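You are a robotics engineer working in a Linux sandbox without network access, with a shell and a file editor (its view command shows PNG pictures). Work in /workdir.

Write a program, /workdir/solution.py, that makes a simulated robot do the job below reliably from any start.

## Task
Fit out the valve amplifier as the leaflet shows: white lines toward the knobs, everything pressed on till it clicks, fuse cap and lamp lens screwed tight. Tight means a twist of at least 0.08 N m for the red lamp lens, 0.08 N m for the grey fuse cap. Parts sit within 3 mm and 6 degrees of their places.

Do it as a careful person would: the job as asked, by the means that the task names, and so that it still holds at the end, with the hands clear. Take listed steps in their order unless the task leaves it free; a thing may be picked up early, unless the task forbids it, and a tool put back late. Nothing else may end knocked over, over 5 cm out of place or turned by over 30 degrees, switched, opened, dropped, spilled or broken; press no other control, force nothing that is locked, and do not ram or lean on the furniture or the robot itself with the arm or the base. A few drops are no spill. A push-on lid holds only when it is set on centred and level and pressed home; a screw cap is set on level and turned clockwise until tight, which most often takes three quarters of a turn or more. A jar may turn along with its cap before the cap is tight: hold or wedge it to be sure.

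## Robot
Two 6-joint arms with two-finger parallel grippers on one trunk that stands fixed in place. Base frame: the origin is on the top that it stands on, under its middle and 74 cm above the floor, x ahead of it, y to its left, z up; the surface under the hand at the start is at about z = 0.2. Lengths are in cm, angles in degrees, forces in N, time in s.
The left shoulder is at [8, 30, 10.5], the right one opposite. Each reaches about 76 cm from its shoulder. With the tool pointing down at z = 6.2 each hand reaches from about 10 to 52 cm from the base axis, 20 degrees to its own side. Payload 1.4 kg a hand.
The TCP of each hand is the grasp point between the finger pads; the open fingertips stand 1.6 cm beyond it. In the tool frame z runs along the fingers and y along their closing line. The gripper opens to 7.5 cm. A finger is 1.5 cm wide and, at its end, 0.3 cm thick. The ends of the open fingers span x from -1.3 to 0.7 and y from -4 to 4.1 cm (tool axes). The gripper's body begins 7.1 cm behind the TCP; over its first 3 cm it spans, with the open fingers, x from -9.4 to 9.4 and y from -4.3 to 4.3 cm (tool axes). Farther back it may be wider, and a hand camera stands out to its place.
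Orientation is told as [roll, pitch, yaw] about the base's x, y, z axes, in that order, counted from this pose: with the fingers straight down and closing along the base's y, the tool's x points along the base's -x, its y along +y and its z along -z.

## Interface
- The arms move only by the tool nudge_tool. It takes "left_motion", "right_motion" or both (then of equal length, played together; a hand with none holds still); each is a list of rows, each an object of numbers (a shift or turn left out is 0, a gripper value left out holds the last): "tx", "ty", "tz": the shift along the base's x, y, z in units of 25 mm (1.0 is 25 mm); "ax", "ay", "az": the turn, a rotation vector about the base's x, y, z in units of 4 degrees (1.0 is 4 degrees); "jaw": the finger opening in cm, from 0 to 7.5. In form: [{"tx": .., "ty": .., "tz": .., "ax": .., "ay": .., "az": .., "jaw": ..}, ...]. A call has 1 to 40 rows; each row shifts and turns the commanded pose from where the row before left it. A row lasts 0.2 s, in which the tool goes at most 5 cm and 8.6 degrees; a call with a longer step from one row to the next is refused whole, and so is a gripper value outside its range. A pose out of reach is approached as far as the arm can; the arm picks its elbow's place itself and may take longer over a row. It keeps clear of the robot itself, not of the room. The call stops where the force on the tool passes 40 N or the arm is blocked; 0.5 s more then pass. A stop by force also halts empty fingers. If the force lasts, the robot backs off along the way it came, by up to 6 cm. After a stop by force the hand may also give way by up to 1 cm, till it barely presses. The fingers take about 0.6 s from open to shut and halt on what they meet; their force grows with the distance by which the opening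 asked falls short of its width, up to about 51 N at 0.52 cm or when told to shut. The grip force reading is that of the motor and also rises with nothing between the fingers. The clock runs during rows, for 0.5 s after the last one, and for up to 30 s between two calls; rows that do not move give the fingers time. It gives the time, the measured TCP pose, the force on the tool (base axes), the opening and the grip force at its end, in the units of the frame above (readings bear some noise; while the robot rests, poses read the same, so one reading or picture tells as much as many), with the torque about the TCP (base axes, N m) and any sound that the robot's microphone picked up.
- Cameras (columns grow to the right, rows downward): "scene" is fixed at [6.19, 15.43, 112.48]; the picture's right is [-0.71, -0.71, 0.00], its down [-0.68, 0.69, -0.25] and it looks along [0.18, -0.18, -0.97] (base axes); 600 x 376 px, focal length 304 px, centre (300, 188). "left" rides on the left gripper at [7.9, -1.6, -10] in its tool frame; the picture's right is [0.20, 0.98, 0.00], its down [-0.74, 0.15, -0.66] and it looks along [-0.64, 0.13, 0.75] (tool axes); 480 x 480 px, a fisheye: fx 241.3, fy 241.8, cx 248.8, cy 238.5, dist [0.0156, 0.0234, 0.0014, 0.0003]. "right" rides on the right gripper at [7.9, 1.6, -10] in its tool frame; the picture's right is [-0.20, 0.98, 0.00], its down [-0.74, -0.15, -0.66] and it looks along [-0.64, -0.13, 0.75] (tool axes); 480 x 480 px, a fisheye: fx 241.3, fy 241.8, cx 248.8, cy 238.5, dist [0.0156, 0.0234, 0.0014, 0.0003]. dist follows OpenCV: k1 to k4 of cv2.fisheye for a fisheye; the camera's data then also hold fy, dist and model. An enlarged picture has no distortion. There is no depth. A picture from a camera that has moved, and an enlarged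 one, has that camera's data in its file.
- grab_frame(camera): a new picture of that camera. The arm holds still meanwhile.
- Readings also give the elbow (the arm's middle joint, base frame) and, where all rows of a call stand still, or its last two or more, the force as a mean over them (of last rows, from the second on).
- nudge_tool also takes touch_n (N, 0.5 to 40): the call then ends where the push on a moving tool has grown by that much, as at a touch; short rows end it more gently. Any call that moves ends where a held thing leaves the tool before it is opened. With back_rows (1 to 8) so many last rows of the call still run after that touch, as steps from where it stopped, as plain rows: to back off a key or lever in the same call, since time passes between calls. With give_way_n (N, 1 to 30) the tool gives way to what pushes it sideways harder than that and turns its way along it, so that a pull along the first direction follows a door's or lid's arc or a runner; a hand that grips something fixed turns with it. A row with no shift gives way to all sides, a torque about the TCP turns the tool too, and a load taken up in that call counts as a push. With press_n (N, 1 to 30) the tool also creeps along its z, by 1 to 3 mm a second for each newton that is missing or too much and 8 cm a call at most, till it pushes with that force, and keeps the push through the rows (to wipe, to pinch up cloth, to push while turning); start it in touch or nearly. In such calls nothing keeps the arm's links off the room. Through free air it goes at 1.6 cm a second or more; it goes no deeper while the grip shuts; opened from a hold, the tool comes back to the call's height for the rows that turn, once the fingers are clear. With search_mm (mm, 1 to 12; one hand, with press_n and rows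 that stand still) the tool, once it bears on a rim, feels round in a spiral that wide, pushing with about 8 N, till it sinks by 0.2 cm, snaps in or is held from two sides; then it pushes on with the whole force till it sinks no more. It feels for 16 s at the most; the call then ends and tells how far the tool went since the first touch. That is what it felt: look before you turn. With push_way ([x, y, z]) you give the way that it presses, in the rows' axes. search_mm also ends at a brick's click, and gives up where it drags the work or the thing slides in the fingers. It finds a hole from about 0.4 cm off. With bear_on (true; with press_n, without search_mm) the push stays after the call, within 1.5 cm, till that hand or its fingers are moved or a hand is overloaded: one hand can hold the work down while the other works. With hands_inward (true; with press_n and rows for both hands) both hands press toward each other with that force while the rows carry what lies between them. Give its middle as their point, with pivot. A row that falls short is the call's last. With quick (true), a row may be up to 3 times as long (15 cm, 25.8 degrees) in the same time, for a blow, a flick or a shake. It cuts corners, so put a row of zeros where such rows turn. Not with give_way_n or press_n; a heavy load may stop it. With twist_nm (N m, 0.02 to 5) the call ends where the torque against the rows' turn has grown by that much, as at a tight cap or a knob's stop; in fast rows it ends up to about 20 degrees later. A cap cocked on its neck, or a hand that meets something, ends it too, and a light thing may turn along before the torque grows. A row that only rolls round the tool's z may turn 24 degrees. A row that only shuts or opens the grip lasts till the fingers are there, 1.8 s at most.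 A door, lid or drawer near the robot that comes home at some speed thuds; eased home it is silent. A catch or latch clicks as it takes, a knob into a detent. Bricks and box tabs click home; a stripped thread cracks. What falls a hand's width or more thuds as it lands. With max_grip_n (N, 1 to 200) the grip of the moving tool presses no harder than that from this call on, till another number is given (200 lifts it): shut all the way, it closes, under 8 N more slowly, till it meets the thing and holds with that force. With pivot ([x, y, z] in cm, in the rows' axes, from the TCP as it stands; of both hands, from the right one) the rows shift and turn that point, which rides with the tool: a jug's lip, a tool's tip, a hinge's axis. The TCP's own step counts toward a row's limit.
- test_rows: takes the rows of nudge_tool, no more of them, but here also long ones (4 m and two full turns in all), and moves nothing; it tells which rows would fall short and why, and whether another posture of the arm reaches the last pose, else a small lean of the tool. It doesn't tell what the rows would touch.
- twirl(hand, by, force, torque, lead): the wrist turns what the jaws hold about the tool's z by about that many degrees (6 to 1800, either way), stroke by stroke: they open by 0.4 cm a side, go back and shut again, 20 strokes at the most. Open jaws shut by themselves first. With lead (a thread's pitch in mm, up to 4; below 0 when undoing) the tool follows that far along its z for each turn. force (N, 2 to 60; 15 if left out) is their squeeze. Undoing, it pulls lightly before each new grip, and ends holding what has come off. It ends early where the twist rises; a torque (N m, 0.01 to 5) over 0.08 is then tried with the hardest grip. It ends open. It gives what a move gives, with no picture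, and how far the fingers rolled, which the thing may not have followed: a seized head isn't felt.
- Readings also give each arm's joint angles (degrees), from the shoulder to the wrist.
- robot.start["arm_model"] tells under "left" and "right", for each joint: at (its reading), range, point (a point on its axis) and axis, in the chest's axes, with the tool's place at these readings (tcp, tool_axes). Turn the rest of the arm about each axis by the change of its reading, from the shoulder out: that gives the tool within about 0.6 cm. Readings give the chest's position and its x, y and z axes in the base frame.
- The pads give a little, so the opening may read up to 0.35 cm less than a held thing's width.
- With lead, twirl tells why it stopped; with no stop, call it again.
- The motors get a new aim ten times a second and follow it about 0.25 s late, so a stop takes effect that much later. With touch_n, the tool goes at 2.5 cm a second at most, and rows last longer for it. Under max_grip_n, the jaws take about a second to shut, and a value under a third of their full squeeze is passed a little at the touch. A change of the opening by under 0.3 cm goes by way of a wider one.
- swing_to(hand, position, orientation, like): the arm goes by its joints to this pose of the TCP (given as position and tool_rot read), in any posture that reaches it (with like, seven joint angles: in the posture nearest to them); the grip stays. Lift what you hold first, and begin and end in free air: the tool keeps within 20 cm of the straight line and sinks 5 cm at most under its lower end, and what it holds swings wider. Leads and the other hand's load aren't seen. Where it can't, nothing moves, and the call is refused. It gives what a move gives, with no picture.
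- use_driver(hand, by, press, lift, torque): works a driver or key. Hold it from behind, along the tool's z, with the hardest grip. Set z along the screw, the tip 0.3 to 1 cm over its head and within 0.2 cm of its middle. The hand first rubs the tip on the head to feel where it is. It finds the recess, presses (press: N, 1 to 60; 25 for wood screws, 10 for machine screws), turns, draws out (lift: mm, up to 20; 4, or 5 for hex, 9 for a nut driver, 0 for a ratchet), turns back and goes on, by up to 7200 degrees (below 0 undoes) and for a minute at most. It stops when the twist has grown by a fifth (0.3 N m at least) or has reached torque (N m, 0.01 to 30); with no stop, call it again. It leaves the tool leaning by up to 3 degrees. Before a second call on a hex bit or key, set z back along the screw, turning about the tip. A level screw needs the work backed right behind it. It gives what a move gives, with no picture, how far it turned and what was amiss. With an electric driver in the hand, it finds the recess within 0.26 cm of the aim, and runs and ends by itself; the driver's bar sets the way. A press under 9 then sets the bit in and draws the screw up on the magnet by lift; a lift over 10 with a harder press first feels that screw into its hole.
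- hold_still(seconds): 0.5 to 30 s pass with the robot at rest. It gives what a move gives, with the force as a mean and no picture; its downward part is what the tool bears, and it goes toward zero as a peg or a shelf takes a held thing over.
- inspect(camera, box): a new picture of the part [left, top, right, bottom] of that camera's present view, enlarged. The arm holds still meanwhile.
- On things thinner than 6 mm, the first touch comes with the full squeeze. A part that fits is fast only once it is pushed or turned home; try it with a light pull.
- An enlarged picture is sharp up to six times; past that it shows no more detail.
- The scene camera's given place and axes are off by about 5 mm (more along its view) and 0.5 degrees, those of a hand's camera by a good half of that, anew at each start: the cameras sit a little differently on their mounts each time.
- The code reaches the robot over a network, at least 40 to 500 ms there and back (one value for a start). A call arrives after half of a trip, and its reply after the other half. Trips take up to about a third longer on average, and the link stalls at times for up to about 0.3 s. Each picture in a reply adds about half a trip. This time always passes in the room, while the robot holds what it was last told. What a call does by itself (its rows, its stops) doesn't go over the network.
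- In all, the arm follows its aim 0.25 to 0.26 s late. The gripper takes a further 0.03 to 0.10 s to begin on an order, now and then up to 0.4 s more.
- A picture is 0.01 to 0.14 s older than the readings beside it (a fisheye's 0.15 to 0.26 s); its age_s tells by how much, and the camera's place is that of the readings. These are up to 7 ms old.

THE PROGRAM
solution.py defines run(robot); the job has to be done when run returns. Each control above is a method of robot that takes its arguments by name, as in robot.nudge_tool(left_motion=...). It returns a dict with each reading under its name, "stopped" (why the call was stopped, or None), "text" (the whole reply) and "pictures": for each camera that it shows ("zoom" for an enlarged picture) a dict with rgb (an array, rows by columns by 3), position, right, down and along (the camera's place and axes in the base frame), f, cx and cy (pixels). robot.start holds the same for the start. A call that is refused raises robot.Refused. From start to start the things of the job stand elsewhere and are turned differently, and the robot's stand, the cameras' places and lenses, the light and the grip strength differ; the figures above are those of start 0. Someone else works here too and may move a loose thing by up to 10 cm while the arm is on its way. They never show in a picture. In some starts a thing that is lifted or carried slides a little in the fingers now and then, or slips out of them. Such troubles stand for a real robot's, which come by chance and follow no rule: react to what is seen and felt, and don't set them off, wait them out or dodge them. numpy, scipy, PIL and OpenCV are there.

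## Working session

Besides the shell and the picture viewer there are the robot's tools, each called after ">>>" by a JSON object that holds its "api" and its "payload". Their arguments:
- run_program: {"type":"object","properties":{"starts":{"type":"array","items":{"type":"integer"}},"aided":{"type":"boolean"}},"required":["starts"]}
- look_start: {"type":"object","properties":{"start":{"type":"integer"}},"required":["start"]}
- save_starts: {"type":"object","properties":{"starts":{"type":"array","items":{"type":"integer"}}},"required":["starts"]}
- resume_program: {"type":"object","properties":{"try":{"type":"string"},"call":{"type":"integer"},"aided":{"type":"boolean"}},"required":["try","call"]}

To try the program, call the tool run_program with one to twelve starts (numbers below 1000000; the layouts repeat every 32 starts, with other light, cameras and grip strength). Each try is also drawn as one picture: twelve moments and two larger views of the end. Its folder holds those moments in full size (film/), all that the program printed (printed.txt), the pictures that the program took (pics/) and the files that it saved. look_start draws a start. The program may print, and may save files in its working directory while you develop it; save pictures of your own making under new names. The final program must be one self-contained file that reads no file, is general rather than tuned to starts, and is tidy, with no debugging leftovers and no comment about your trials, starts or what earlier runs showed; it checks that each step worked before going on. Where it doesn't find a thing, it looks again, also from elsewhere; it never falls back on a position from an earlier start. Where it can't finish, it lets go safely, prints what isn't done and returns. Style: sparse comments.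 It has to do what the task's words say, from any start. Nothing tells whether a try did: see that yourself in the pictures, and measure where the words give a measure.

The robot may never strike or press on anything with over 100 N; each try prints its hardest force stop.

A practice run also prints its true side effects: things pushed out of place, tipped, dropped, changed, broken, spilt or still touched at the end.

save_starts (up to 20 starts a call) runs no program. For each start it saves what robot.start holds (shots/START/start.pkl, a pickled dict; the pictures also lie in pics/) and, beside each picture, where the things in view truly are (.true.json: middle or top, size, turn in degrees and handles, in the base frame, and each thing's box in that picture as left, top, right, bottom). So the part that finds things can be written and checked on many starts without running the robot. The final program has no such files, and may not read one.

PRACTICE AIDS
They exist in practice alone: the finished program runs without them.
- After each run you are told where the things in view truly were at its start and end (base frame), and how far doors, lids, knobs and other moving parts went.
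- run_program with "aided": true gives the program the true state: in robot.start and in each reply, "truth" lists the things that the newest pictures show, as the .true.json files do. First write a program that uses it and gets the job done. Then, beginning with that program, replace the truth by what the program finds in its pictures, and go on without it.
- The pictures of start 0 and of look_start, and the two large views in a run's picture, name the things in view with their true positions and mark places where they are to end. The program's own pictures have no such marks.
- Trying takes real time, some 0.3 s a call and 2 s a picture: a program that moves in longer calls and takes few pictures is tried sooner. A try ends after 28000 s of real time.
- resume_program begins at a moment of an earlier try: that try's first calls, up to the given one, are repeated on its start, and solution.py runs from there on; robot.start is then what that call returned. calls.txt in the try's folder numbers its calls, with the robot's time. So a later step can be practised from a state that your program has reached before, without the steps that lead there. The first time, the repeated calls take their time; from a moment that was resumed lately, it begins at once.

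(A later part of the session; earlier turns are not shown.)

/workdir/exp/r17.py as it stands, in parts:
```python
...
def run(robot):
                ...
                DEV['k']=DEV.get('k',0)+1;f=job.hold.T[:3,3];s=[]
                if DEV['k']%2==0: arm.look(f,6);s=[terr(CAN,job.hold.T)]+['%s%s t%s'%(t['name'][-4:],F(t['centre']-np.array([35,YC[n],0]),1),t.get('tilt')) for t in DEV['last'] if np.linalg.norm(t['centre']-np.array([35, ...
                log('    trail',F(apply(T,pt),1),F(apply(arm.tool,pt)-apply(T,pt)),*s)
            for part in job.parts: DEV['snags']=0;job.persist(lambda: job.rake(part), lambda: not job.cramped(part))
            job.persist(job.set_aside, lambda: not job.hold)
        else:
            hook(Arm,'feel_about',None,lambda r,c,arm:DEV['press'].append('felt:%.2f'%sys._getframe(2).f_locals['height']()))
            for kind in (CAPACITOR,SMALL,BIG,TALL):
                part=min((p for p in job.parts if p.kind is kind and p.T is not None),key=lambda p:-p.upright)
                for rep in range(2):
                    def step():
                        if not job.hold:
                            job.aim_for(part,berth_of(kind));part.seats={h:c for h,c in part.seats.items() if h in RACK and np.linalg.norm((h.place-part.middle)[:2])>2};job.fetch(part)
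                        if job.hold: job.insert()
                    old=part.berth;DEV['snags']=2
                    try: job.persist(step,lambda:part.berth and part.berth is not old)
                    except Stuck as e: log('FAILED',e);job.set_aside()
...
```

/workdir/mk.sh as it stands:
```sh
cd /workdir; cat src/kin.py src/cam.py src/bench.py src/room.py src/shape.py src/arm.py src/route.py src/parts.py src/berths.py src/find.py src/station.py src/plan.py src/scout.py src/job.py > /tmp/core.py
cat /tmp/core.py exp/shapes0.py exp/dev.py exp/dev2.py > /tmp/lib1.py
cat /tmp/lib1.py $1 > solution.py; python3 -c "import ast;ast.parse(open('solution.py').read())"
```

```bash
cd /workdir; sed -i 's/key=lambda p:-p.upright/key=lambda p:not p.upright/' exp/r17.py; sh mk.sh "exp/trace.py exp/r17.py"; cat src/parts.py | cut -c1-200; grep -n "RACK" src/*.py | cut -c1-200; sed -n 1,14p runs/030_start38/log.txt | cut -c1-200
```

```text
# Colours as log(red / green), log(blue / green) and log brightness, then the spread of each.
BLUE = (-0.35, 0.44, 4.35, 0.13, 0.13, 0.4)
RED = (0.9, -0.19, 4.05, 0.22, 0.1, 0.4)
SCARLET = (1.1, -0.17, 4.4, 0.35, 0.1, 0.5)
BROWN = (0.35, -0.3, 4.05, 0.07, 0.1, 0.3)
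BLACK = (0.0, -0.13, 3.65, 0.12, 0.12, 0.25)
GREY = (-0.01, -0.1, 4.3, 0.05, 0.06, 0.27)
MIRROR = (-0.02, -0.06, 4.48, 0.035, 0.045, 0.25)
SILVER = (-0.01, -0.04, 5.05, 0.03, 0.04, 0.4)
BRASS = (0.1, -0.48, 4.8, 0.04, 0.08, 0.5)
CREAM = (0.03, -0.23, 4.55, 0.06, 0.06, 0.35)


class Kind:
    """A sort of part. Its frame has z along its axis, from its foot, and x toward its white line.

    body: stretches (s, s, radius); grips: heights at which to hold it; line: (s, s, radius) of the white line;
    skin: rings (colour, s, radius, axial share of the normal, radius of what lies beside it);
    sketch: the edges that show from afar; slant: of its axis when it lies; doubt: how easily other things pass for it."""

    slant = doubt = 0.0

    def __init__(self, name, body, grips, shape, skin, line=None, sketch=None):
        self.name, self.body, self.grips, self.shape, self.line = name, body, grips, shape, line
        self.length, self.radius = body[-1][1], max(r for _, _, r in body)
        self.standoff = min(self.length - grips[0], 3.2) + 2.6
        self.least_share = 0.42 if self.length > 4 else 0.55
        self.balls = np.array([(0, 0, s, r) for a, b, r in body for s in
                               np.linspace(min(a + 0.8 * r, (a + b) / 2), max(b - 0.8 * r, (a + b) / 2), math.ceil((b - a) / r))])
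        spots = []
        for colour, s, r, lean, beside in skin:
            for angle in (45, 135, 225, 315) if lean else (-35, -12, 12, 35):
                way, out = spin(2, angle)[:, 0], spin(2, angle if lean else math.copysign(90, angle))[:, 0]
                spots.append((s * UP + r * way, lean * UP + math.sqrt(1 - lean ** 2) * way, s * UP + beside * out, colour[:3], colour[3:]))
        colours = [ring[0] for ring in skin]
        patches = np.float32([[colour == each for each in dict.fromkeys(colours)] for colour in colours]).repeat(4, 0)
        self.skin, self.patches, self.sketch = np.float32(spots).swapaxes(0, 1), patches / patches.sum(0), sketch or shape


def valve(name, colour, bulb, grips, glass, dome):
    top = bulb[-1][1]
    crown = [v for a in np.radians([0, 12, 25, 40, 55, 70]) for v in (top - 1.15 * (1 - math.sin(a)), dome * math.cos(a))]
    rings, flanks = [(1.4, 1.5, 1.5), (3.4, 1.5, 1), (top - 1.15, dome, 0.3)], [(1.5, 1.5, 1.5, 3.3, 1.5), (1, *crown)]
    opaque = [(1.4, 3.4, 1.5), (top - 1.15, top - 0.6, dome - 0.11), (4.3, top - 2, 1.15)]
    shape = Shape(rings + [(4.3, 1.2, 0.5), (top - 2, 1.2, 0.3)], flanks + [glass], opaque)
    sketch = Shape(rings, flanks + [(0.7, 4.4, 1.05, top - 2, 1.05)], opaque)
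    skin = [(colour, 1.9, 1.5, 0, 2.1), (colour, 2.9, 1.5, 0, 2.1), (GREY, 4.9, 1.15, 0, 1.9), (GREY, top - 2.6, 1.15, 0, 1.9),
            (MIRROR, top - 0.8, dome - 0.1, 0, 2.1), (MIRROR, top - 0.3, 0.95, 0.85, 2.1)]
    return Kind(name, [(0, 1.4, 1.0), (1.4, 3.4, 1.5)] + bulb, grips, shape, skin, (1.65, 3.15, 1.53), sketch)


def button(name, radius, height, grip, side, top):
    shape = Shape([(0, radius - 0.01, 1), (height, radius - 0.09, 1)], [(1, 0, radius, height - 0.1, radius)],
                  [(0, height - 0.1, radius - 0.01)])
    skin = [(top, height, r, 1, radius + 0.4) for r in (0.2, radius - 0.4)] + [(side, height / 2, radius, 0, radius + 0.5)]
    return Kind(name, [(0, height, radius)], (grip,), shape, skin)


CAPACITOR = Kind("blue capacitor", [(0, 1.4, 1.0), (1.4, 2.6, 1.5), (2.6, 8.9, 1.75)], (6.4, 5.0, 7.8),
                 Shape([(1.4, 1.5, 1), (2.6, 1.72, 1), (8.88, 1.66, 0.6), (8.92, 1.35, 1)],
                       [(1, 1.5, 1.5, 2.5, 1.5), (1, 2.8, 1.75, 8.7, 1.75)], [(1.4, 2.6, 1.5), (2.6, 8.8, 1.74), (8, 8.9, 1.65)]),
                 [(BLUE, 3.3, 1.75, 0, 2.3), (BLUE, 8.2, 1.75, 0, 2.3), (BLUE, 8.9, 1.55, 1, 2.3), (BLACK, 1.9, 1.5, 0, 2.1),
                  (SILVER, 8.9, 0.8, 1, 1.55)], (3.2, 8.3, 1.78))
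SMALL = valve("small red valve", RED, [(3.4, 7.8, 1.4)], (5.0, 5.9), (0.5, 3.6, 1.43, 6.6, 1.43), 1.42)
TALL = valve("tall black valve", BLACK, [(3.4, 10.0, 1.65)], (6.8, 5.4, 8.1), (0.5, 4.2, 1.65, 8.6, 1.65), 1.62)
BIG = valve("big brown valve", BROWN, [(3.4, 5.5, 1.8), (5.5, 8.9, 2.2), (8.9, 11.6, 1.6)], (7.7,),
            (0.4, 3.6, 1.45, 5, 1.78, 7.2, 2.2, 8, 2.2, 8.6, 2.05, 9.8, 1.5), 1.5)
CAN = Kind("screening can", [(0, 8.5, 1.9)], (6.4, 7.2, 7.8),
           Shape([(0, 1.92, 1), (8.5, 1.7, 1), (8.5, 0.78, 1)], [(1, 0, 1.92, 1, 1.92, 1.2, 1.88, 8.1, 1.88)],
                 [(0, 8.2, 1.88), (8, 8.5, 1.7)]),
           [(SILVER, 8.5, 1.25, 1, 2.3), (SILVER, 8.5, 1.25, 1, 0.2), (GREY, 7.0, 1.9, 0, 2.5)])
FUSE = Kind("fuse", [(0, 3.2, 0.3)], (2.9,),
            Shape([(3.2, 0.27, 1), (2.6, 0.31, 0.5), (0.6, 0.31, 0.5), (0, 0.27, 1)], [(1, 0, 0.305, 3.2, 0.305)], [(0, 3.2, 0.3)]),
            [(SILVER, 1.0, 0.3, 0, 0.8), (SILVER, 2.3, 0.3, 0, 0.8), (SILVER, 3.2, 0.05, 1, 0.7)])
CAP = button("grey fuse cap", 1.1, 2.3, 1.6, GREY, SILVER)
LENS = button("red lamp lens", 1.13, 1.9, 1.4, RED, SCARLET)
BIG_KNOB = button("big cream knob", 1.58, 2.0, 1.35, CREAM, BRASS)
KNOB = button("small black knob", 1.09, 2.0, 1.35, BLACK, BRASS)
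BIG.slant, CAP.doubt = 6.0, 0.1
PAD = np.array([-0.2, 0.0, 1.0])  # the point of the tool that is laid on a part's axis


def grasp_poses(turn, tilt, height):
    """Tool poses in a part's frame. At turn 0 the camera is on the white line's side; tilt lowers the camera."""
    turn, tilt, height = np.broadcast_arrays(turn, tilt, height)
    G = np.zeros(turn.shape + (4, 4))
    G[..., :3, :3] = spin(2, turn + 180) @ spin(1, -tilt) @ TOOL_DOWN
    G[..., :3, 3] = height[..., None] * UP - G[..., :3, :3] @ PAD
    G[..., 3, 3] = 1
    return G
src/bench.py:4:MAT, DECK, SOCKET_TOP, RACK_TOP = 0.2, 6.25, 7.75, 2.0
src/bench.py:8:RACK_HOLES = np.array([(x, y, RACK_TOP) for x in (-9.6, -3.2, 3.2, 9.6) for y in (23.0, 29.4)][1:])
src/berths.py:29:RACK = [Berth("the rack", None, Shape([(0, 1.08, 1)], [], [(-2, -1, 0.01)]), place, -1.4, 1.4, hold="rest") for place in RACK_HOLES]
src/find.py:90:    return np.where((x < 11.5) & (abs(y) < 16), DECK, np.where((x < 12.7) & (y > 20) & (y < 32.4), RACK_TOP, MAT / 2))
src/find.py:95:    return np.where((floor == RACK_TOP) & (kind.length > 3) & (kind is not CAN), 0.6 if kind.line else MAT, floor)
src/job.py:219:        if berth in RACK and height() > 0.3:
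src/job.py:435:            self.hold.part.seats = {hole: cost for hole, cost in self.hold.part.seats.items() if hole in RACK}
src/plan.py:84:        for hole in RACK if kind.line else []:
src/room.py:100:    solids = [box((-11.5, -16, 0), (11.5, 16, DECK)), box((-12.7, 20, 0), (12.7, 32.4, RACK_TOP))]
[6 12s p2] parks ['[75 -15 80 65 0 0]', '[-95 -15 80 65 0 0]'] True
[30 39s p10] cal right 8
[55 72s p18] cal left 8
[56 78s p18]  RAKE k[-21.9 -1.4 1.0]
[56 78s p18]  study k[-21.9 -1.4 1.0]
[61 86s p20]     study 1 [-.09 -.15 -.01][-1.3 .7 .0] proof 0.40 (80/65) sh [-.04 -.07 -.13]  ERR[-.1 -.1 .1] tilt1/0
[61 86s p20]  study can[-5.5 -40.8 4.4]
[62 86s p21]     study 1 [.63 .39 -.01][.1 .1 -.0] proof 0.37 (75/21) sh [.02 .01 -.01]  ERR[.6 .4 -.1] tilt0/0
[62 86s p21]  pick can[-4.9 -40.4 4.3] right turn-10 tilt-10 h6.4 jaw+2.4 cost 8.7
[66 94s p22]     pick 1 [-.01 -.02 .00][-.3 .1 .0] proof 0.45 (78/35) sh [.10 .02 .24]  ERR[.6 .4 -.1] tilt0/0
[70 100s p22]   grip 3.82 True
[73 102s p23]     measure 1 [.06 -.07 .02][-.6 -.4 .0] 0.68 sh [.01 .00 .02]  ERR[.7 .3 .2] tilt1/1
[77 114s p23]   TEXT nudge_tool None ["right hand out of reach, approached as far as the arm can: row 1 (row 1: the arm would meet the robot's body; short by 0.9 cm and 0.0 degrees)"]
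[78 115s p23]   TEXT nudge_tool None ["right hand out of reach, approached as far as the arm can: row 1 (row 1: the arm would meet the robot's body; short by 1.0 cm and 2.0 degrees)"]
```

>>> {"api": "run_program", "payload": {"starts": [64,85,73,75], "aided": true}}

```text
start 64: the program ran to its end; ended at 961 s after 477 calls; force stops 0; side effects: none; picture: runs/031_start64/film.png
truly, at the start (base frame, cm): blue can capacitor middle [38.2, 21.9, 5.0], turned -84.0 degrees; blue can capacitor middle [51.7, 32.7, 4.5], turned 86.0 degrees; small red valve middle [6.1, 15.2, 3.9], turned -58.0 degrees; small red valve middle [51.8, 17.1, 3.9], turned 12.0 degrees; screening can middle [30.7, -36.5, 4.4], turned -101.0 degrees; screening can middle [33.2, -43.3, 4.4], turned 143.0 degrees; big brown valve middle [39.1, 29.9, 2.1], turned 94.0 degrees; big brown valve middle [55.9, 23.9, 2.0], turned 92.0 degrees; tall black valve middle [44.6, 15.5, 5.6], turned -106.0 degrees; grey fuse cap middle [47.2, -32.2, 1.3], turned -137.0 degrees; red lamp lens middle [19.3, -16.1, 1.0], turned -24.0 degrees; big cream knob middle [40.5, -40.6, 1.2], turned 43.0 degrees; small black knob middle [23.6, -28.0, 1.2], turned -17.0 degrees; small black knob middle [41.6, -31.0, 1.2], turned 4.0 degrees; clamp bridge middle [39.0, 39.5, 0.6], turned -93.0 degrees; white disc clamp middle [32.0, 37.0, 1.0], turned 90.0 degrees
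truly, at the end (base frame, cm): white cartridge fuse middle [25.4, 15.5, 1.8], turned 90.0 degrees; blue can capacitor middle [38.1, 22.0, 5.0], turned -60.0 degrees; blue can capacitor middle [51.7, 32.7, 4.5], turned 86.0 degrees; small red valve middle [31.7, 21.9, 4.5], turned -82.0 degrees; small red valve middle [51.8, 17.1, 3.9], turned 12.0 degrees; screening can middle [30.7, -36.5, 4.4], turned -101.0 degrees; screening can middle [33.2, -43.3, 4.4], turned 143.0 degrees; big brown valve middle [44.5, 21.9, 6.4], turned -31.0 degrees; big brown valve middle [55.9, 23.9, 2.0], turned 92.0 degrees; tall black valve middle [25.4, 21.8, 5.6], turned -41.0 degrees; grey fuse cap middle [47.2, -32.2, 1.3], turned -137.0 degrees; red lamp lens middle [19.3, -16.1, 1.0], turned -24.0 degrees; big cream knob middle [40.5, -40.6, 1.2], turned 43.0 degrees; small black knob middle [23.6, -28.0, 1.2], turned -17.0 degrees; small black knob middle [41.6, -31.0, 1.2], turned 4.0 degrees; green plug middle [10.7, -61.7, 0.8], turned 90.0 degrees

start 85: the program ran to its end; ended at 780 s after 482 calls; force stops 0; side effects: none; picture: runs/031_start85/film.png
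truly, at the start (base frame, cm): white cartridge fuse middle [25.4, 15.5, 1.8], turned 90.0 degrees; blue can capacitor middle [17.9, 26.5, 4.5], turned -140.0 degrees; blue can capacitor middle [62.3, 28.2, 4.5], turned 90.0 degrees; small red valve middle [15.2, 11.5, 1.5], turned -93.0 degrees; small red valve middle [7.0, 9.1, 1.5], turned -11.0 degrees; screening can middle [15.0, -23.5, 4.3], turned -78.0 degrees; screening can middle [33.6, -31.0, 4.4], turned -155.0 degrees; big brown valve middle [44.6, 21.9, 6.4], turned -78.0 degrees; big brown valve middle [52.6, 19.4, 2.3], turned 120.0 degrees; tall black valve middle [15.3, 3.6, 1.6], turned 14.0 degrees; grey fuse cap middle [20.2, -15.7, 1.3], turned -118.0 degrees; red lamp lens middle [25.6, -32.2, 1.1], turned 62.0 degrees; big cream knob middle [43.6, -35.0, 1.2], turned -31.0 degrees; small black knob middle [22.0, -37.8, 1.2], turned -103.0 degrees; small black knob middle [26.3, -26.7, 1.2], turned 94.0 degrees; clamp bridge middle [39.0, 39.5, 0.6], turned -93.0 degrees
truly, at the end (base frame, cm): white cartridge fuse middle [25.4, 15.5, 1.8], turned 90.0 degrees; blue can capacitor middle [38.1, 15.5, 5.0], turned -81.0 degrees; blue can capacitor middle [62.3, 28.2, 4.5], turned 90.0 degrees; small red valve middle [31.7, 15.6, 4.5], turned -49.0 degrees; small red valve middle [7.0, 9.1, 1.5], turned -11.0 degrees; screening can middle [15.0, -23.5, 4.3], turned -78.0 degrees; screening can middle [33.6, -31.0, 4.4], turned -155.0 degrees; big brown valve middle [38.1, 21.9, 6.4], turned -59.0 degrees; big brown valve middle [52.6, 19.4, 2.3], turned 120.0 degrees; tall black valve middle [31.7, 21.8, 5.6], turned -60.0 degrees; grey fuse cap middle [20.2, -15.7, 1.3], turned -118.0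 degrees; red lamp lens middle [25.6, -32.2, 1.1], turned 62.0 degrees; big cream knob middle [43.6, -35.0, 1.2], turned -31.0 degrees; small black knob middle [22.0, -37.8, 1.2], turned -103.0 degrees; small black knob middle [26.3, -26.7, 1.2], turned 94.0 degrees; blue plug middle [10.7, -58.3, 0.8], turned 90.0 degrees

start 73: the program ran to its end; ended at 507 s after 327 calls; force stops 0; side effects: amp out1 is still touched; picture: runs/031_start73/film.png
truly, at the start (base frame, cm): blue can capacitor middle [12.2, 0.6, 4.5], turned -13.0 degrees; blue can capacitor middle [31.8, 0.5, 5.0], turned -72.0 degrees; small red valve middle [25.6, 7.0, 4.5], turned -135.0 degrees; small red valve middle [11.0, -5.6, 3.9], turned 107.0 degrees; screening can middle [17.1, -32.7, 4.3], turned 0.0 degrees; screening can middle [40.5, -63.5, 4.3], turned -122.0 degrees; big brown valve middle [38.4, 12.4, 2.0], turned 102.0 degrees; big brown valve middle [59.9, 11.0, 2.0], turned -2.0 degrees; tall black valve middle [15.4, -21.6, 1.6], turned -160.0 degrees; grey fuse cap middle [41.0, -53.0, 1.3], turned 88.0 degrees; red lamp lens middle [27.0, -53.4, 1.1], turned -167.0 degrees; big cream knob middle [34.0, -50.7, 1.2], turned -144.0 degrees; small black knob middle [43.9, -48.2, 1.2], turned -143.0 degrees; small black knob middle [38.5, -43.9, 1.2], turned 168.0 degrees; black test lead middle [20.1, -64.5, 0.4]; clamp bridge middle [39.0, 24.5, 0.6], turned -93.0 degrees
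truly, at the end (base frame, cm): white cartridge fuse middle [25.4, 0.5, 1.8], turned 90.0 degrees; blue can capacitor middle [38.2, 0.4, 5.0], turned -50.0 degrees; blue can capacitor middle [31.8, 0.5, 5.0], turned -72.0 degrees; small red valve middle [25.3, 6.8, 4.5], turned -55.0 degrees; small red valve middle [11.0, -5.6, 3.9], turned 107.0 degrees; screening can middle [17.1, -32.7, 4.3], turned 0.0 degrees; screening can middle [40.5, -63.5, 4.3], turned -122.0 degrees; big brown valve middle [13.9, -61.5, 30.3], turned -88.0 degrees; big brown valve middle [59.9, 11.0, 2.0], turned -2.0 degrees; tall black valve middle [15.4, -21.6, 1.6], turned -160.0 degrees; grey fuse cap middle [41.0, -53.0, 1.3], turned 88.0 degrees; red lamp lens middle [27.0, -53.4, 1.1], turned -167.0 degrees; big cream knob middle [34.0, -50.7, 1.2], turned -144.0 degrees; small black knob middle [43.9, -48.2, 1.2], turned -143.0 degrees; small black knob middle [38.5, -43.9, 1.2], turned 168.0 degrees; black plug middle [10.7, -62.7, 0.8], turned 90.0 degrees
While clearing away: the right arm was stopped

start 75: the program ran to its end; ended at 614 s after 407 calls; force stops 0; side effects: none; picture: runs/031_start75/film.png
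truly, at the start (base frame, cm): blue can capacitor middle [20.6, 19.6, 4.6], turned 89.0 degrees; blue can capacitor middle [17.3, -7.3, 4.5], turned -130.0 degrees; small red valve middle [35.7, 29.3, 4.1], turned 5.0 degrees; small red valve middle [54.8, 22.8, 3.9], turned -71.0 degrees; screening can middle [41.9, -40.8, 4.4], turned 133.0 degrees; big brown valve middle [43.6, 27.8, 2.0], turned 89.0 degrees; big brown valve middle [15.4, 28.4, 2.0], turned -12.0 degrees; tall black valve middle [9.5, 12.6, 1.6], turned 128.0 degrees; grey fuse cap middle [40.2, -32.8, 1.3], turned -48.0 degrees; red lamp lens middle [34.1, -41.8, 1.1], turned -45.0 degrees; big cream knob middle [34.3, -27.4, 1.2], turned 174.0 degrees; small black knob middle [57.7, -43.9, 1.0], turned 142.0 degrees; small black knob middle [32.9, -34.7, 1.2], turned 5.0 degrees; clamp bridge middle [39.0, 39.5, 0.6], turned -93.0 degrees; white disc clamp middle [32.0, 37.0, 1.0], turned 90.0 degrees; front bezel middle [46.0, 39.5, 1.6], turned -88.0 degrees
truly, at the end (base frame, cm): white cartridge fuse middle [25.4, 15.5, 1.8], turned 90.0 degrees; blue can capacitor middle [25.4, 21.8, 5.0], turned -31.0 degrees; blue can capacitor middle [17.3, -7.3, 4.5], turned -130.0 degrees; small red valve middle [44.5, 15.5, 4.5], turned -80.0 degrees; small red valve middle [54.8, 22.8, 3.9], turned -71.0 degrees; screening can middle [14.6, -28.0, 4.3], turned 64.0 degrees; screening can middle [41.9, -40.8, 4.4], turned 133.0 degrees; big brown valve middle [44.5, 21.9, 6.4], turned -40.0 degrees; big brown valve middle [15.4, 28.4, 2.0], turned -12.0 degrees; tall black valve middle [38.1, 15.4, 5.6], turned -11.0 degrees; grey fuse cap middle [40.2, -32.8, 1.3], turned -48.0 degrees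; red lamp lens middle [34.1, -41.8, 1.1], turned -45.0 degrees; big cream knob middle [34.3, -27.4, 1.2], turned 174.0 degrees; small black knob middle [57.7, -43.9, 1.0], turned 142.0 degrees; small black knob middle [32.9, -34.7, 1.2], turned 5.0 degrees; green plug middle [10.7, -65.3, 0.8], turned 90.0 degrees
```

```bash
cd /workdir; for s in 64 85 73 75; do echo "== $s"; grep -E "press|SNAG|FAILED|CRASH| pick [A-Za-z]|  seat" runs/031_start$s/log.txt | sed 's/ p[0-9]*\]/]/' | cut -c1-130; done; grep -h "TEXT" runs/031_start*/log.txt | cut -c1-250 | head -12
```

```text
== 64
[62 118s]  pick C[3.4 29.3 4.9] left turn-40 tilt30 h6.4 jaw+2.4 cost 0.7
[71 142s]   seat the rack[-3 23]10 turn-40 tilt30 h6.3
[87 184s]   press False dip:1.11 2:1.09 3:1.08 4:1.08 4:1.06 felt:1.09
[89 187s]   seat the rack[-3 23]10 turn-38 tilt29 h6.1
[104 224s]   press False dip:1.06 2:1.09 3:1.08 4:1.06 4:1.06 felt:1.10
[106 227s]   seat the rack[-3 23]10 turn-38 tilt30 h6.1
[119 245s]   press True dip:1.07 2:0.24 3:0.03 4:-0.02 4:0.00
[122 250s]  pick C[-3.2 23.0 5.0] left turn-40 tilt30 h6.4 jaw+2.4 cost 0.4
[129 263s]   seat the rack[10 29]30 turn-40 tilt31 h6.3
[147 312s]   press False dip:0.86 2:0.80 3:0.80 4:0.78 4:0.77 felt:0.83
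[149 315s]   seat the rack[10 29]30 turn-43 tilt31 h6.5
[165 353s]   press False dip:0.83 2:0.84 3:0.84 4:0.83 4:0.83 felt:0.84
[167 356s]   seat the rack[10 29]30 turn-42 tilt31 h6.4
[183 394s]   press False dip:0.85 2:0.84 3:0.82 4:0.80 4:0.82 felt:0.86
[185 397s]   seat the rack[10 29]30 turn-42 tilt31 h6.4
[191 402s]   seat the rack[3 29]130 turn153 tilt32 h6.5
[199 421s]   seat the rack[3 29]30 turn-40 tilt30 h6.2
[218 458s]   press True dip:0.56 2:-0.01 3:-0.07 4:-0.09 4:-0.10
[232 488s]  pick r[-28.9 22.7 4.0] right turn70 tilt30 h5.9 jaw+2.4 cost 1.4
[243 507s]   seat the rack[-3 23]-10 turn70 tilt30 h6.0
[251 520s]   seat the rack[-3 23]0 turn68 tilt30 h6.1
[265 541s]   press True dip:0.30 2:0.01 3:-0.02 4:-0.06 4:-0.06
[268 546s]  pick r[-3.2 23.0 4.5] left turn-30 tilt20 h5.0 jaw+2.4 cost 0.1
[277 567s]   seat the rack[-3 29]10 turn-30 tilt20 h5.1
[296 614s]   press True dip:1.03 2:1.07 3:1.08 4:1.07 4:1.07 felt:0.09
[304 632s]  pick B[4.0 37.4 2.1]L4 left turn-170 tilt90 h7.7 jaw+2.4 cost 14.6 RELAY
[323 668s]  pick B[-20.9 16.5 1.9]L-89 left turn-180 tilt70 h7.7 jaw+2.4 cost 11.9
[330 682s]   seat the rack[-3 23]100 turn-180 tilt70 h7.7
[349 722s]   press True dip:1.05 2:1.03 3:1.01 4:1.01 4:1.00 felt:0.08
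[356 734s]  pick B[-3.4 23.2 6.4] left turn-70 tilt30 h7.7 jaw+2.4 cost 1.3
[364 756s]   seat the rack[10 29]60 turn-70 tilt30 h7.6
[386 795s]   press True dip:0.81 2:-0.01 3:-0.11 4:-0.12 4:-0.12
[394 812s]  pick T[9.6 23.0 5.6] right turn30 tilt50 h6.8 jaw+2.4 cost 2.1
[404 829s]   seat the rack[-3 23]20 turn30 tilt50 h6.7
[415 849s]   seat the rack[-3 23]30 turn28 tilt51 h7.5
[438 884s]   press True dip:0.15 2:0.01 3:-0.02 4:-0.06 4:-0.05
[441 890s]  pick T[-3.2 23.0 5.6] right turn20 tilt30 h6.8 jaw+2.4 cost 0.5
[454 915s]   seat the rack[-10 29]50 turn20 tilt30 h6.8
[472 944s]   press True dip:0.09 2:-0.05 3:-0.08 4:-0.09 4:-0.09
== 85
[69 97s]  pick C[-17.1 34.1 4.4] left turn90 tilt-10 h6.4 jaw+2.4 cost 10.4
[76 107s]   seat the rack[-3 23]-10 turn90 tilt-11 h6.3
[83 123s]   seat the rack[-3 23]0 turn84 tilt-11 h5.9
[100 156s]   press False dip:1.03 2:1.09 3:1.07 4:1.06 4:1.06 felt:1.09
[102 158s]   seat the rack[-3 23]0 turn84 tilt-11 h6.0
[115 171s]   press True dip:0.76 2:0.08 3:-0.01 4:-0.02 4:-0.02
[118 175s]  pick C[-3.2 23.0 5.0] left turn-40 tilt30 h6.4 jaw+2.4 cost 0.6
[127 195s]   seat the rack[3 23]10 turn-40 tilt30 h6.3
[143 215s]   press True dip:0.61 2:0.09 3:0.04 4:0.02 4:0.02
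[152 229s]  pick r[-19.8 19.1 1.3]L177 left turn-10 tilt-50 h5.0 jaw+1.3 cost 19.2
[162 243s]   seat the rack[-3 29]100 turn-10 tilt-50 h5.0
[171 258s]   seat the rack[-3 29]120 turn-26 tilt-50 h5.3
[189 294s]   press False dip:1.06 2:1.04 3:1.01 4:0.97 4:0.97 felt:1.01
[191 296s]   seat the rack[-3 29]120 turn-27 tilt-50 h5.3
[210 326s]   press True dip:1.00 2:0.98 3:0.98 4:0.94 4:0.94 felt:0.06
[213 331s]  pick r[-3.2 29.4 4.5] left turn-70 tilt20 h5.0 jaw+2.4 cost 1.3
[221 344s]   seat the rack[-3 23]40 turn-70 tilt20 h5.0
[241 390s]   press False dip:1.08 2:1.07 3:1.06 4:1.06 4:1.06 felt:1.08
[243 392s]   seat the rack[-3 23]40 turn-70 tilt19 h5.0
[254 403s]   press True dip:0.76 2:0.12 3:0.02 4:-0.00 4:0.02
[261 412s]  pick B[9.5 29.8 6.4] left turn-40 tilt30 h7.7 jaw+2.4 cost 0.7
[268 422s]   seat the rack[10 23]20 turn-40 tilt30 h7.8
[287 450s]   press True dip:0.71 2:0.05 3:-0.03 4:-0.05 4:-0.06
[290 454s]  pick B[9.6 23.0 6.4] left turn-50 tilt30 h7.7 jaw+2.4 cost 0.5
[298 463s]   seat the rack[3 29]30 turn-50 tilt30 h7.6
[314 489s]   press True dip:0.99 2:0.20 3:-0.03 4:-0.06 4:-0.07
[326 507s]  SNAG the tall black valve is not where it was @ persist:2221 step:2490 fetch:2132 study:1833
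[347 552s]  pick T[-19.7 11.1 1.5]L103 left turn170 tilt-80 h6.6 jaw+2.4 cost 16.6 RELAY
[350 556s]  SNAG the tall black valve is not where it was @ persist:2221 step:2490 fetch:2136 pick:1895
[376 605s]  pick T[-17.2 1.4 1.4]L91 right turn0 tilt70 h5.4 jaw+2.4 cost 7.2
[384 616s]   seat None turn-0 tilt70 h5.4
[396 637s]  pick T[-13.1 -41.1 2.0]L-150 right turn-180 tilt55 h8.1 jaw+2.4 cost 13.9
[404 648s]   seat the rack[-10 29]-50 turn-180 tilt55 h8.1
[422 677s]   press True dip:0.01 2:-0.16 3:-0.18 4:-0.22 4:-0.23
[431 693s]  pick T[-9.6 29.5 5.6] left turn0 tilt20 h6.8 jaw+2.4 cost 8.0
[440 705s]   seat the rack[-3 29]20 turn0 tilt20 h7.0
[461 749s]   press False dip:1.09 2:1.11 3:1.10 4:1.09 4:1.10 felt:1.09
[463 751s]   seat the rack[-3 29]30 turn-0 tilt21 h7.0
[477 766s]   press True dip:0.79 2:0.27 3:0.03 4:0.01 4:-0.00
== 73
[61 84s]  pick C[-22.7 23.1 4.4] right turn10 tilt20 h6.4 jaw+2.4 cost 0.4
[71 103s]   seat the rack[-3 29]50 turn10 tilt20 h6.4
[85 122s]   press True dip:0.59 2:0.02 3:-0.04 4:-0.06 4:-0.04
[88 126s]  pick C[-3.2 29.4 5.0] right turn10 tilt20 h6.4 jaw+2.4 cost 0.5
[95 135s]   seat the rack[3 23]40 turn10 tilt20 h6.5
[110 157s]   press True dip:0.39 2:0.05 3:-0.02 4:-0.02 4:-0.02
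[117 165s]  pick r[-9.4 29.5 4.5] left turn-20 tilt30 h5.0 jaw+2.4 cost 1.0
[126 175s]   seat the rack[10 23]-10 turn-20 tilt30 h4.9
[146 220s]   press False dip:1.04 2:1.00 3:1.00 4:0.98 4:0.98 felt:1.03
[148 222s]   seat the rack[10 23]0 turn-21 tilt28 h4.9
[162 237s]   press True dip:0.67 2:0.01 3:-0.05 4:-0.07 4:-0.09
[165 241s]  pick r[9.6 23.0 4.5] right turn40 tilt20 h5.0 jaw+2.4 cost 0.3
[176 259s]   seat the rack[-10 29]30 turn40 tilt21 h5.0
[190 282s]   press True dip:0.67 2:0.13 3:0.03 4:0.01 4:0.00
[199 296s]  pick B[3.4 35.0 1.9]L11 left turn-170 tilt70 h7.7 jaw+0.7 cost 17.3
[202 300s]  SNAG the big brown valve is not where it was @ persist:2221 step:2490 fetch:2136 pick:1895
[222 339s]  pick B[3.4 34.9 2.0]L11 left turn-160 tilt90 h8.9 jaw+1.3 cost 20.5 RELAY
[243 374s]  pick B[-21.3 32.6 1.8]L-59 left turn-170 tilt65 h7.7 jaw+2.4 cost 9.7
[251 385s]   seat the rack[-3 29]100 turn-170 tilt65 h7.7
[270 411s]   press True dip:0.77 2:-0.07 3:-0.14 4:-0.16 4:-0.15
[277 420s]  pick B[-3.0 29.4 6.4] right turn-30 tilt30 h7.7 jaw+2.4 cost 2.2
[280 423s]  SNAG the big brown valve is not where it was @ persist:2221 step:2490 fetch:2136 pick:1895
[300 459s]  pick B[-3.0 29.4 6.4] right turn-120 tilt30 h7.7 jaw+2.4 cost 6.2
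[311 479s]   seat the rack[3 29]120 turn-120 tilt30 h7.9
[320 492s]  SNAG the right arm was stopped @ persist:2221 step:2491 insert:2063 press:2041 line_up:1856 home_in:860 pulse:842
[321 493s]   seat the rack[3 29]130 turn-127 tilt31 h8.0
[322 494s]  SNAG the right arm was stopped @ persist:2221 step:2491 insert:2060 offer:2018 line_up:1856 home_in:860 pulse:842
[322 494s] FAILED dev cap
[322 494s]   seat the rack[3 29]130 turn-127 tilt31 h8.0
[323 495s] CRASH Snag('the right arm was stopped') run:2494 set_aside:2269 insert:2060 offer:2018 line_up:1856 home_in:860 pulse:8
[323 495s]   seat the rack[3 29]130 turn-127 tilt31 h8.0
== 75
[100 131s]  pick C[-14.3 27.2 4.5] left turn-170 tilt20 h6.4 jaw+2.4 cost 8.1
[108 148s]   seat the rack[-3 23]80 turn-170 tilt20 h6.3
[123 172s]   press True dip:1.06 2:0.78 3:0.48 4:0.04 4:0.04
[126 176s]  pick C[-3.2 23.0 5.0] right turn10 tilt30 h6.4 jaw+2.4 cost 1.1
[137 196s]   seat the rack[-10 29]60 turn10 tilt30 h6.6
[162 225s]   press True dip:0.82 2:0.03 3:-0.05 4:-0.08 4:-0.08
[171 243s]  pick r[.8 36.9 4.0] left turn-30 tilt20 h5.0 jaw+2.4 cost 0.7
[180 256s]   seat the rack[10 29]20 turn-30 tilt20 h5.0
[196 280s]   press True dip:1.05 2:0.07 3:0.03 4:-0.01 4:-0.01
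[199 284s]  pick r[9.6 29.4 4.5] left turn-30 tilt20 h5.0 jaw+2.4 cost 0.1
[207 294s]   seat the rack[10 23]10 turn-30 tilt20 h5.0
[222 320s]   press True dip:1.09 2:0.19 3:0.01 4:-0.01 4:-0.00
[230 334s]  pick B[8.7 35.3 1.9]L0 left turn170 tilt90 h7.7 jaw+2.4 cost 25.0 RELAY
[252 376s]  pick B[-21.2 10.2 1.8]L27 left turn10 tilt-50 h7.7 jaw+2.4 cost 14.6
[259 389s]   seat the rack[3 23]80 turn10 tilt-50 h7.6
[271 412s]   seat the rack[3 23]100 turn-12 tilt-49 h7.4
[286 430s]   press True dip:0.51 2:0.24 3:0.21 4:0.18 4:0.18
[289 434s]  pick B[3.2 23.0 6.4] left turn-70 tilt30 h7.7 jaw+2.4 cost 1.3
[298 452s]   seat the rack[10 29]50 turn-70 tilt30 h7.7
[314 475s]   press True dip:0.54 2:0.02 3:-0.03 4:-0.05 4:-0.05
[323 491s]  pick T[-25.4 20.2 1.5]L38 left turn-150 tilt70 h8.1 jaw+1.3 cost 17.5
[331 502s]   seat the rack[-3 23]90 turn-150 tilt70 h8.1
[357 539s]   press True dip:1.02 2:0.17 3:-0.07 4:-0.10 4:-0.11
[364 551s]  pick T[-3.1 23.0 5.6] right turn-30 tilt30 h5.4 jaw+2.4 cost 1.8
[374 566s]   seat the rack[3 23]80 turn-30 tilt30 h5.5
[401 599s]   press True dip:0.47 2:0.10 3:0.06 4:0.02 4:0.03
[86 183s p23]   TEXT nudge_tool None ['the left tool went since the first touch: [0.0, 0.03, -0.01]']
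[103 223s p25]   TEXT nudge_tool None ['the left tool went since the first touch: [0.02, 0.06, 0.0]']
[146 311s p30]   TEXT nudge_tool None ['the left tool went since the first touch: [0.0, 0.02, 0.0]']
[164 352s p32]   TEXT nudge_tool None ['the left tool went since the first touch: [0.02, -0.04, 0.0]']
[182 392s p34]   TEXT nudge_tool None ['the left tool went since the first touch: [0.0, 0.0, 0.0]']
[295 613s p52]   TEXT nudge_tool stopped in row 10 (left hand): it sank and bears again, or is held from two sides; the commanded pose is now the measured one ['the left tool went since the first touch: [0.1, -0.04, -1.02]', 'stopped in row 10 (left 
[348 721s p61]   TEXT nudge_tool stopped in row 10 (left hand): it sank and bears again, or is held from two sides; the commanded pose is now the measured one ['the left tool went since the first touch: [-0.17, 0.15, -1.02]', 'stopped in row 10 (left
[145 219s p31]   TEXT nudge_tool None ['the left tool went since the first touch: [-0.01, -0.01, -0.01]']
[320 492s p66]   TEXT nudge_tool None ['right hand out of reach, approached as far as the arm can: row 1 (row 1: the arm would meet the other arm; short by 1.0 cm and 4.0 degrees)']
[322 494s p66]   TEXT nudge_tool None ['right hand out of reach, approached as far as the arm can: row 1 (row 1: the arm would meet the other arm; short by 2.5 cm and 6.0 degrees)']
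[323 495s p66]   TEXT nudge_tool None ['right hand out of reach, approached as far as the arm can: row 1 (row 1: the arm would meet the other arm; short by 2.4 cm and 6.0 degrees)']
[324 496s p66]   TEXT nudge_tool None ['right hand out of reach, approached as far as the arm can: row 1 (row 1: the arm would meet the other arm; short by 2.5 cm and 6.0 degrees)']
```

```bash
cd /workdir; cat src/station.py; ls runs/031_start73; sed -n '318,322p' runs/031_start73/calls.txt | cut -c1-300; cat exp/dev.py | cut -c1-260
```

```text
BLANKET = box((-45, -70, 0), (40, 70, 12.5))  # all that parts not yet found may take up


def work_area():
    """Places on the table where loose parts may be."""
    P = lattice(np.array([-0.5, 1.0, 0.0]), (34, 47), 2.0).reshape(-1, 3)
    P[:, 2] = ground(P) + 1.4
    return P[np.hypot(P[:, 0], P[:, 1]) < 53]


def swung(arm, turn, lean):
    """The raised posture, turned outward and leaning ahead by so many degrees."""
    return RAISED + (turn * SIDE[arm.hand], lean, -0.7 * lean, 0.3 * lean, 0, 0)


class Station:
    """The robot at its bench: where things are, how to get about and how to look."""

    def __init__(self, robot):
        self.robot, self.rng = robot, np.random.default_rng(1)
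        self.arms = [Arm(robot, hand) for hand in SIDE]
        self.scene = View(robot.start["pictures"]["scene"])
        self.body, self.fixed, self.studs, self.parts = [], [], stud_solids(), [Part(berth.kind) for berth in LEAFLET]
        self.unknown, self.way_out = [BLANKET], None

    def other(self, arm):
        return self.arms[arm is self.arms[0]]

    def loose(self, but=None):
        return [s for part in self.parts if part is not but and part.T is not None for s in part.solids()]

    def things(self, but=None):
        return self.fixed + self.studs + self.loose(but)

    def room(self, arm, q, solids=None, most=6.0, **hand):
        """Clearance of an arm in each of the postures q."""
        if not len(q):
            return np.zeros(0)
        P, radii = arm.balls(q + arm.offset, arm.base, **hand)
        solids = [s for s in solids or self.things() + self.unknown + self.other(arm).solids() if s not in self.body]
        return np.min([clearance(P, radii, solids, most), (P[..., 2] - radii).min(1) - MAT, arm.leeway(q, **hand)], 0)

    def go(self, arm, q, jaw=None):
        arm.jaw = arm.jaw if jaw is None else jaw
        solids = self.things() + self.unknown + self.other(arm).solids()
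        arm.travel(route(arm.q, q, lambda via: self.room(arm, via, solids), self.rng), jaw)

    def park(self, arm):
        if np.abs(arm.q - arm.parked).max() > 5:
            self.go(arm, arm.parked)

    def stand_clear(self):
        """Raises the arms and swings them out of the scene camera's way."""
        bench = lattice(np.array([35.0, -5, 6]), (15, 36), 3.0).reshape(-1, 3)
        for arm in self.arms:
            arm.parked = max([swung(arm, turn, lean) for turn in (75, 95, 115, 135) for lean in (0, 25, 48)],
                             key=lambda q: in_sight(bench, self.scene.eye, arm.solids(q=q)).mean() - abs(q[0]) / 1500 - q[1] / 600)
            here = fk(arm.hand, arm.q)
            q, margin = ik(arm.hand, np.array([nudged(here, np.array([0, 0, 12, 0, -lean, 0])) for lean in range(20, 65, 5)]))
            arm.travel([arm.q, q[np.argmax(np.minimum(margin, 3))], RAISED, arm.parked])

    def overlook(self, place=None, half=None):
        """A picture of the scene camera: all of it, or enlarged about a place."""
        scene = self.scene
        if place is None:
            view = View(self.robot.grab_frame(camera="scene")["pictures"]["scene"], scene.T)
        else:
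            whole = np.array(scene.rgb.shape[1::-1])
            size = whole * np.clip(half * scene.scale(place) / whole[1], 1 / 12, 0.49)
            uv = np.clip(scene.project(place), size, whole - size)
            frame_box = [float(v) for v in np.clip(np.r_[uv - size, uv + size], 0, np.tile(whole, 2))]
            view = View(self.robot.inspect(camera="scene", box=frame_box)["pictures"]["zoom"], scene.T)
        view.screens, view.doubt = self.fixed + self.arms[0].solids(5.0) + self.arms[1].solids(5.0), 0.07
        return view

    def look(self, arm, place, half):
        view = arm.look(place, half)
        arms = arm.fingers() + arm.solids(5.0)[:2] + self.other(arm).solids(5.0, load=False)
        view.screens = self.fixed + [solid for solid in arms if solid.distance(view.eye[None])[0] > 0]
        return view

    def find_chassis(self):
        """Places the scene camera and the robot in the bench frame, if the sockets show."""
        scene = self.scene
        for guess in guess_chassis(View(self.robot.grab_frame(camera="scene")["pictures"]["scene"]))[:10]:
            scene.T = inv(guess) @ scene.told
            view = self.overlook(SOCKETS.mean(0), 15)
            told = view.T
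            seen = sight_sockets(view, SOCKETS, 2.0, (3, 3))
            if seen and len(seen[0]) >= 5:
                break
        else:
            return False

        def shift(x):
            return pose(spin(2, x[8]), (x[6], x[7], 0))

        def misfit(x):
            pixels = view.project(seen[0], nudged(shift(x) @ told, x)) - seen[1]
            return np.r_[pixels.ravel() / 0.1, x / (0.5, 0.5, 0.8, 0.4, 0.4, 0.4, 20, 20, 20)]
        x = least_squares(misfit, np.zeros(9)).x
        scene.T = nudged(shift(x) @ scene.T, x)
        stand = shift(x) @ inv(guess)
        self.body = body_solids(stand)
        self.fixed = chassis_solids() + bench_solids() + self.body
        for arm in self.arms:
            arm.stand = stand
            arm.set_error(arm.error)
        return True

    def postures(self, arm, low, high, count):
        """Random postures with the tool in a box, and the camera's pose in each."""
        rng, T = self.rng, np.tile(np.eye(4), (count, 1, 1))
        T[:, :3, :3] = (spin(2, rng.uniform(-180, 180, count)) @ spin(1, -rng.uniform(0, 55, count))
                        @ spin(2, rng.uniform(-120, 120, count)) @ TOOL_DOWN)
        T[:, :3, 3] = rng.uniform(low, high, (count, 3))
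        q, margin = arm.joints_for(T)
        return q[margin > 6], T[margin > 6]

    def calibrate(self, arm, count=8):
        """Learns an arm's errors by looking at the empty sockets in postures that differ widely."""
        q, T = self.postures(arm, (-16, -22, 16), (9, 22, 25), 20000)
        eye = (T @ arm.mount)[:, :3, 3]
        seen = arm.faces(T, SOCKETS) & (unit(eye[:, None] - SOCKETS)[..., 2] > 0.6)
        q = q[(seen.sum(1) >= 6) & (eye[:, 0] < 6)][:600]
        q = q[self.room(arm, q) > 3]
        for _ in range(3):
            if len(q) < count:
                break
            picks = [np.argmin(np.abs(q - np.median(q, 0)).sum(1))]
            while len(picks) < count - len(arm.sights):
                picks.append(np.linalg.norm((q[:, None] - q[picks]) / q.std(0), axis=-1).min(1).argmax())
            todo, q = list(q[picks]), np.delete(q, picks, 0)
            while todo:
                self.go(arm, todo.pop(0))
                arm.wait()
                view = arm.look()
                seen = sight_sockets(view, SOCKETS, 2.8, (1.5, 4))
                if seen:
                    arm.learn(view, seen[0])
                todo.sort(key=lambda goal: apart(goal, arm.q))
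            if len(arm.sights) >= count - 1:
                return
        if len(arm.sights) < 4:
            raise Snag("the %s hand's camera does not find the sockets" % arm.hand)

    def cover(self, look, cells, half):
        """Enlarged pictures from one viewpoint that take in the cells."""
        views, least = [], min(8, len(cells) / 8)
        while len(cells) > least and len(views) < 9:
            beside = np.linalg.norm(cells[:, None] - cells, axis=-1) < 0.9 * half
            group = beside[beside.sum(1).argmax()]
            if group.sum() <= least:
                break
            views.append(look(cells[group].mean(0) + 2 * UP, half))
            cells = cells[~group & ~(views[-1].sees(cells) & views[-1].sees(cells + 5 * UP))]
        return views

    def survey(self, cells, visits):
        """Pictures that show the cells from several sides."""
        cells = cells[clearance(cells[:, None], np.array([0.4]), self.fixed) > 0]
        scene = self.scene
        scene.screens = self.fixed + self.arms[0].solids(5.0) + self.arms[1].solids(5.0)
        views = self.cover(self.overlook, cells[scene.sees(cells)], 16)
        options = []
        for arm in self.arms:
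            q, T = self.postures(arm, cells.min(0) + (-12, -12, 16), cells.max(0) + (8, 12, 30), 5000)
            clear = np.flatnonzero(self.room(arm, q[:260]) > 4)[:120]
            for goal, eye, seen in zip(q[clear], (T[clear] @ arm.mount)[:, :3, 3], arm.faces(T[clear], cells)):
                way = unit(eye - cells)
                worth = seen * np.clip(4 * way[:, 2] - 2, 0, 1) * np.clip((62 - np.linalg.norm(eye - cells, axis=1)) / 20, 0, 1)
                worth[worth > 0] *= in_sight(cells[worth > 0], eye, self.things())
                options.append((arm, goal, way, worth))
        for _ in range(visits if options else 0):
            seen = np.array([view.sees(cells) for view in views] + [np.zeros(len(cells))])
            ways = np.array([unit(view.eye - cells) for view in views] + [cells])
            need = 0.3 ** (seen / np.maximum((seen * ((ways[:, None] * ways).sum(-1) > 0.97)).sum(1), 1)).sum(0)
            gains = [need * worth * np.clip(8 * (1 - (seen * (ways * way).sum(-1)).max(0)), 0, 1) for _, _, way, worth in options]
            best = int(np.argmax([gain.sum() for gain in gains]))
            arm, goal = options.pop(best)[:2]
            if gains[best].sum() < 0.006 * len(cells) or not options:
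                break
            self.reach(arm, goal)
            arm.wait()
            views += self.cover(lambda place, half: self.look(arm, place, half), cells[gains[best] > 0.02], 17)
        return views

    def reach(self, arm, q, jaw=None):
        """Takes an arm to a posture; the other arm makes way if need be."""
        other = self.other(arm)
        if self.room(arm, np.linspace(arm.q, q, 12), other.solids()).min() < 3.5:
            self.park(other)
        try:
            self.go(arm, q, jaw)
        except NoWay:
            self.park(other)
            self.go(arm, q, jaw)
calls.txt
film
film.png
log.txt
pics
printed.txt
solution.py
views.pkl
318 491.2 s nudge_tool
319 491.3 s inspect
320 492.2 s nudge_tool
321 493.4 s nudge_tool
322 494.2 s nudge_tool


import time, pickle, builtins, os, sys, traceback
np.set_printoptions(precision=2,suppress=True,linewidth=220)
def log(*a):
    with open('log.txt','a') as f: builtins.print('[%d %.0fs p%d]'%(DEV['n'],DEV['clock'],DEV['pics']),*a,file=f)
DEV={'n':0,'clock':0,'pics':0,'truth':{},'t0':time.time()}
class Spy:
    def __init__(self,robot):
        self.r=robot;self.start=robot.start;self.Refused=robot.Refused
        DEV['last']=robot.start.get('truth')
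    def __getattr__(self,k):
        def f(**kw):
            DEV['n']+=1
            try: r=getattr(self.r,k)(**kw)
            except self.Refused as e: log('REFUSED',k,e);raise
            DEV['clock']=r.get('clock',DEV['clock']);DEV['pics']+=len(r['pictures'])
            if r['pictures']: DEV['last']=r.get('truth')
            else:
                x=[l for l in r['text'].split('\n') if not l.startswith(('clock','left_','right_','chest')) and 'joints allow' not in l and 'stops so far' not in l and 'every row' not in l]
                if x or r['stopped']: log('  TEXT',k,r['stopped'],x)
            return r
        return f
```

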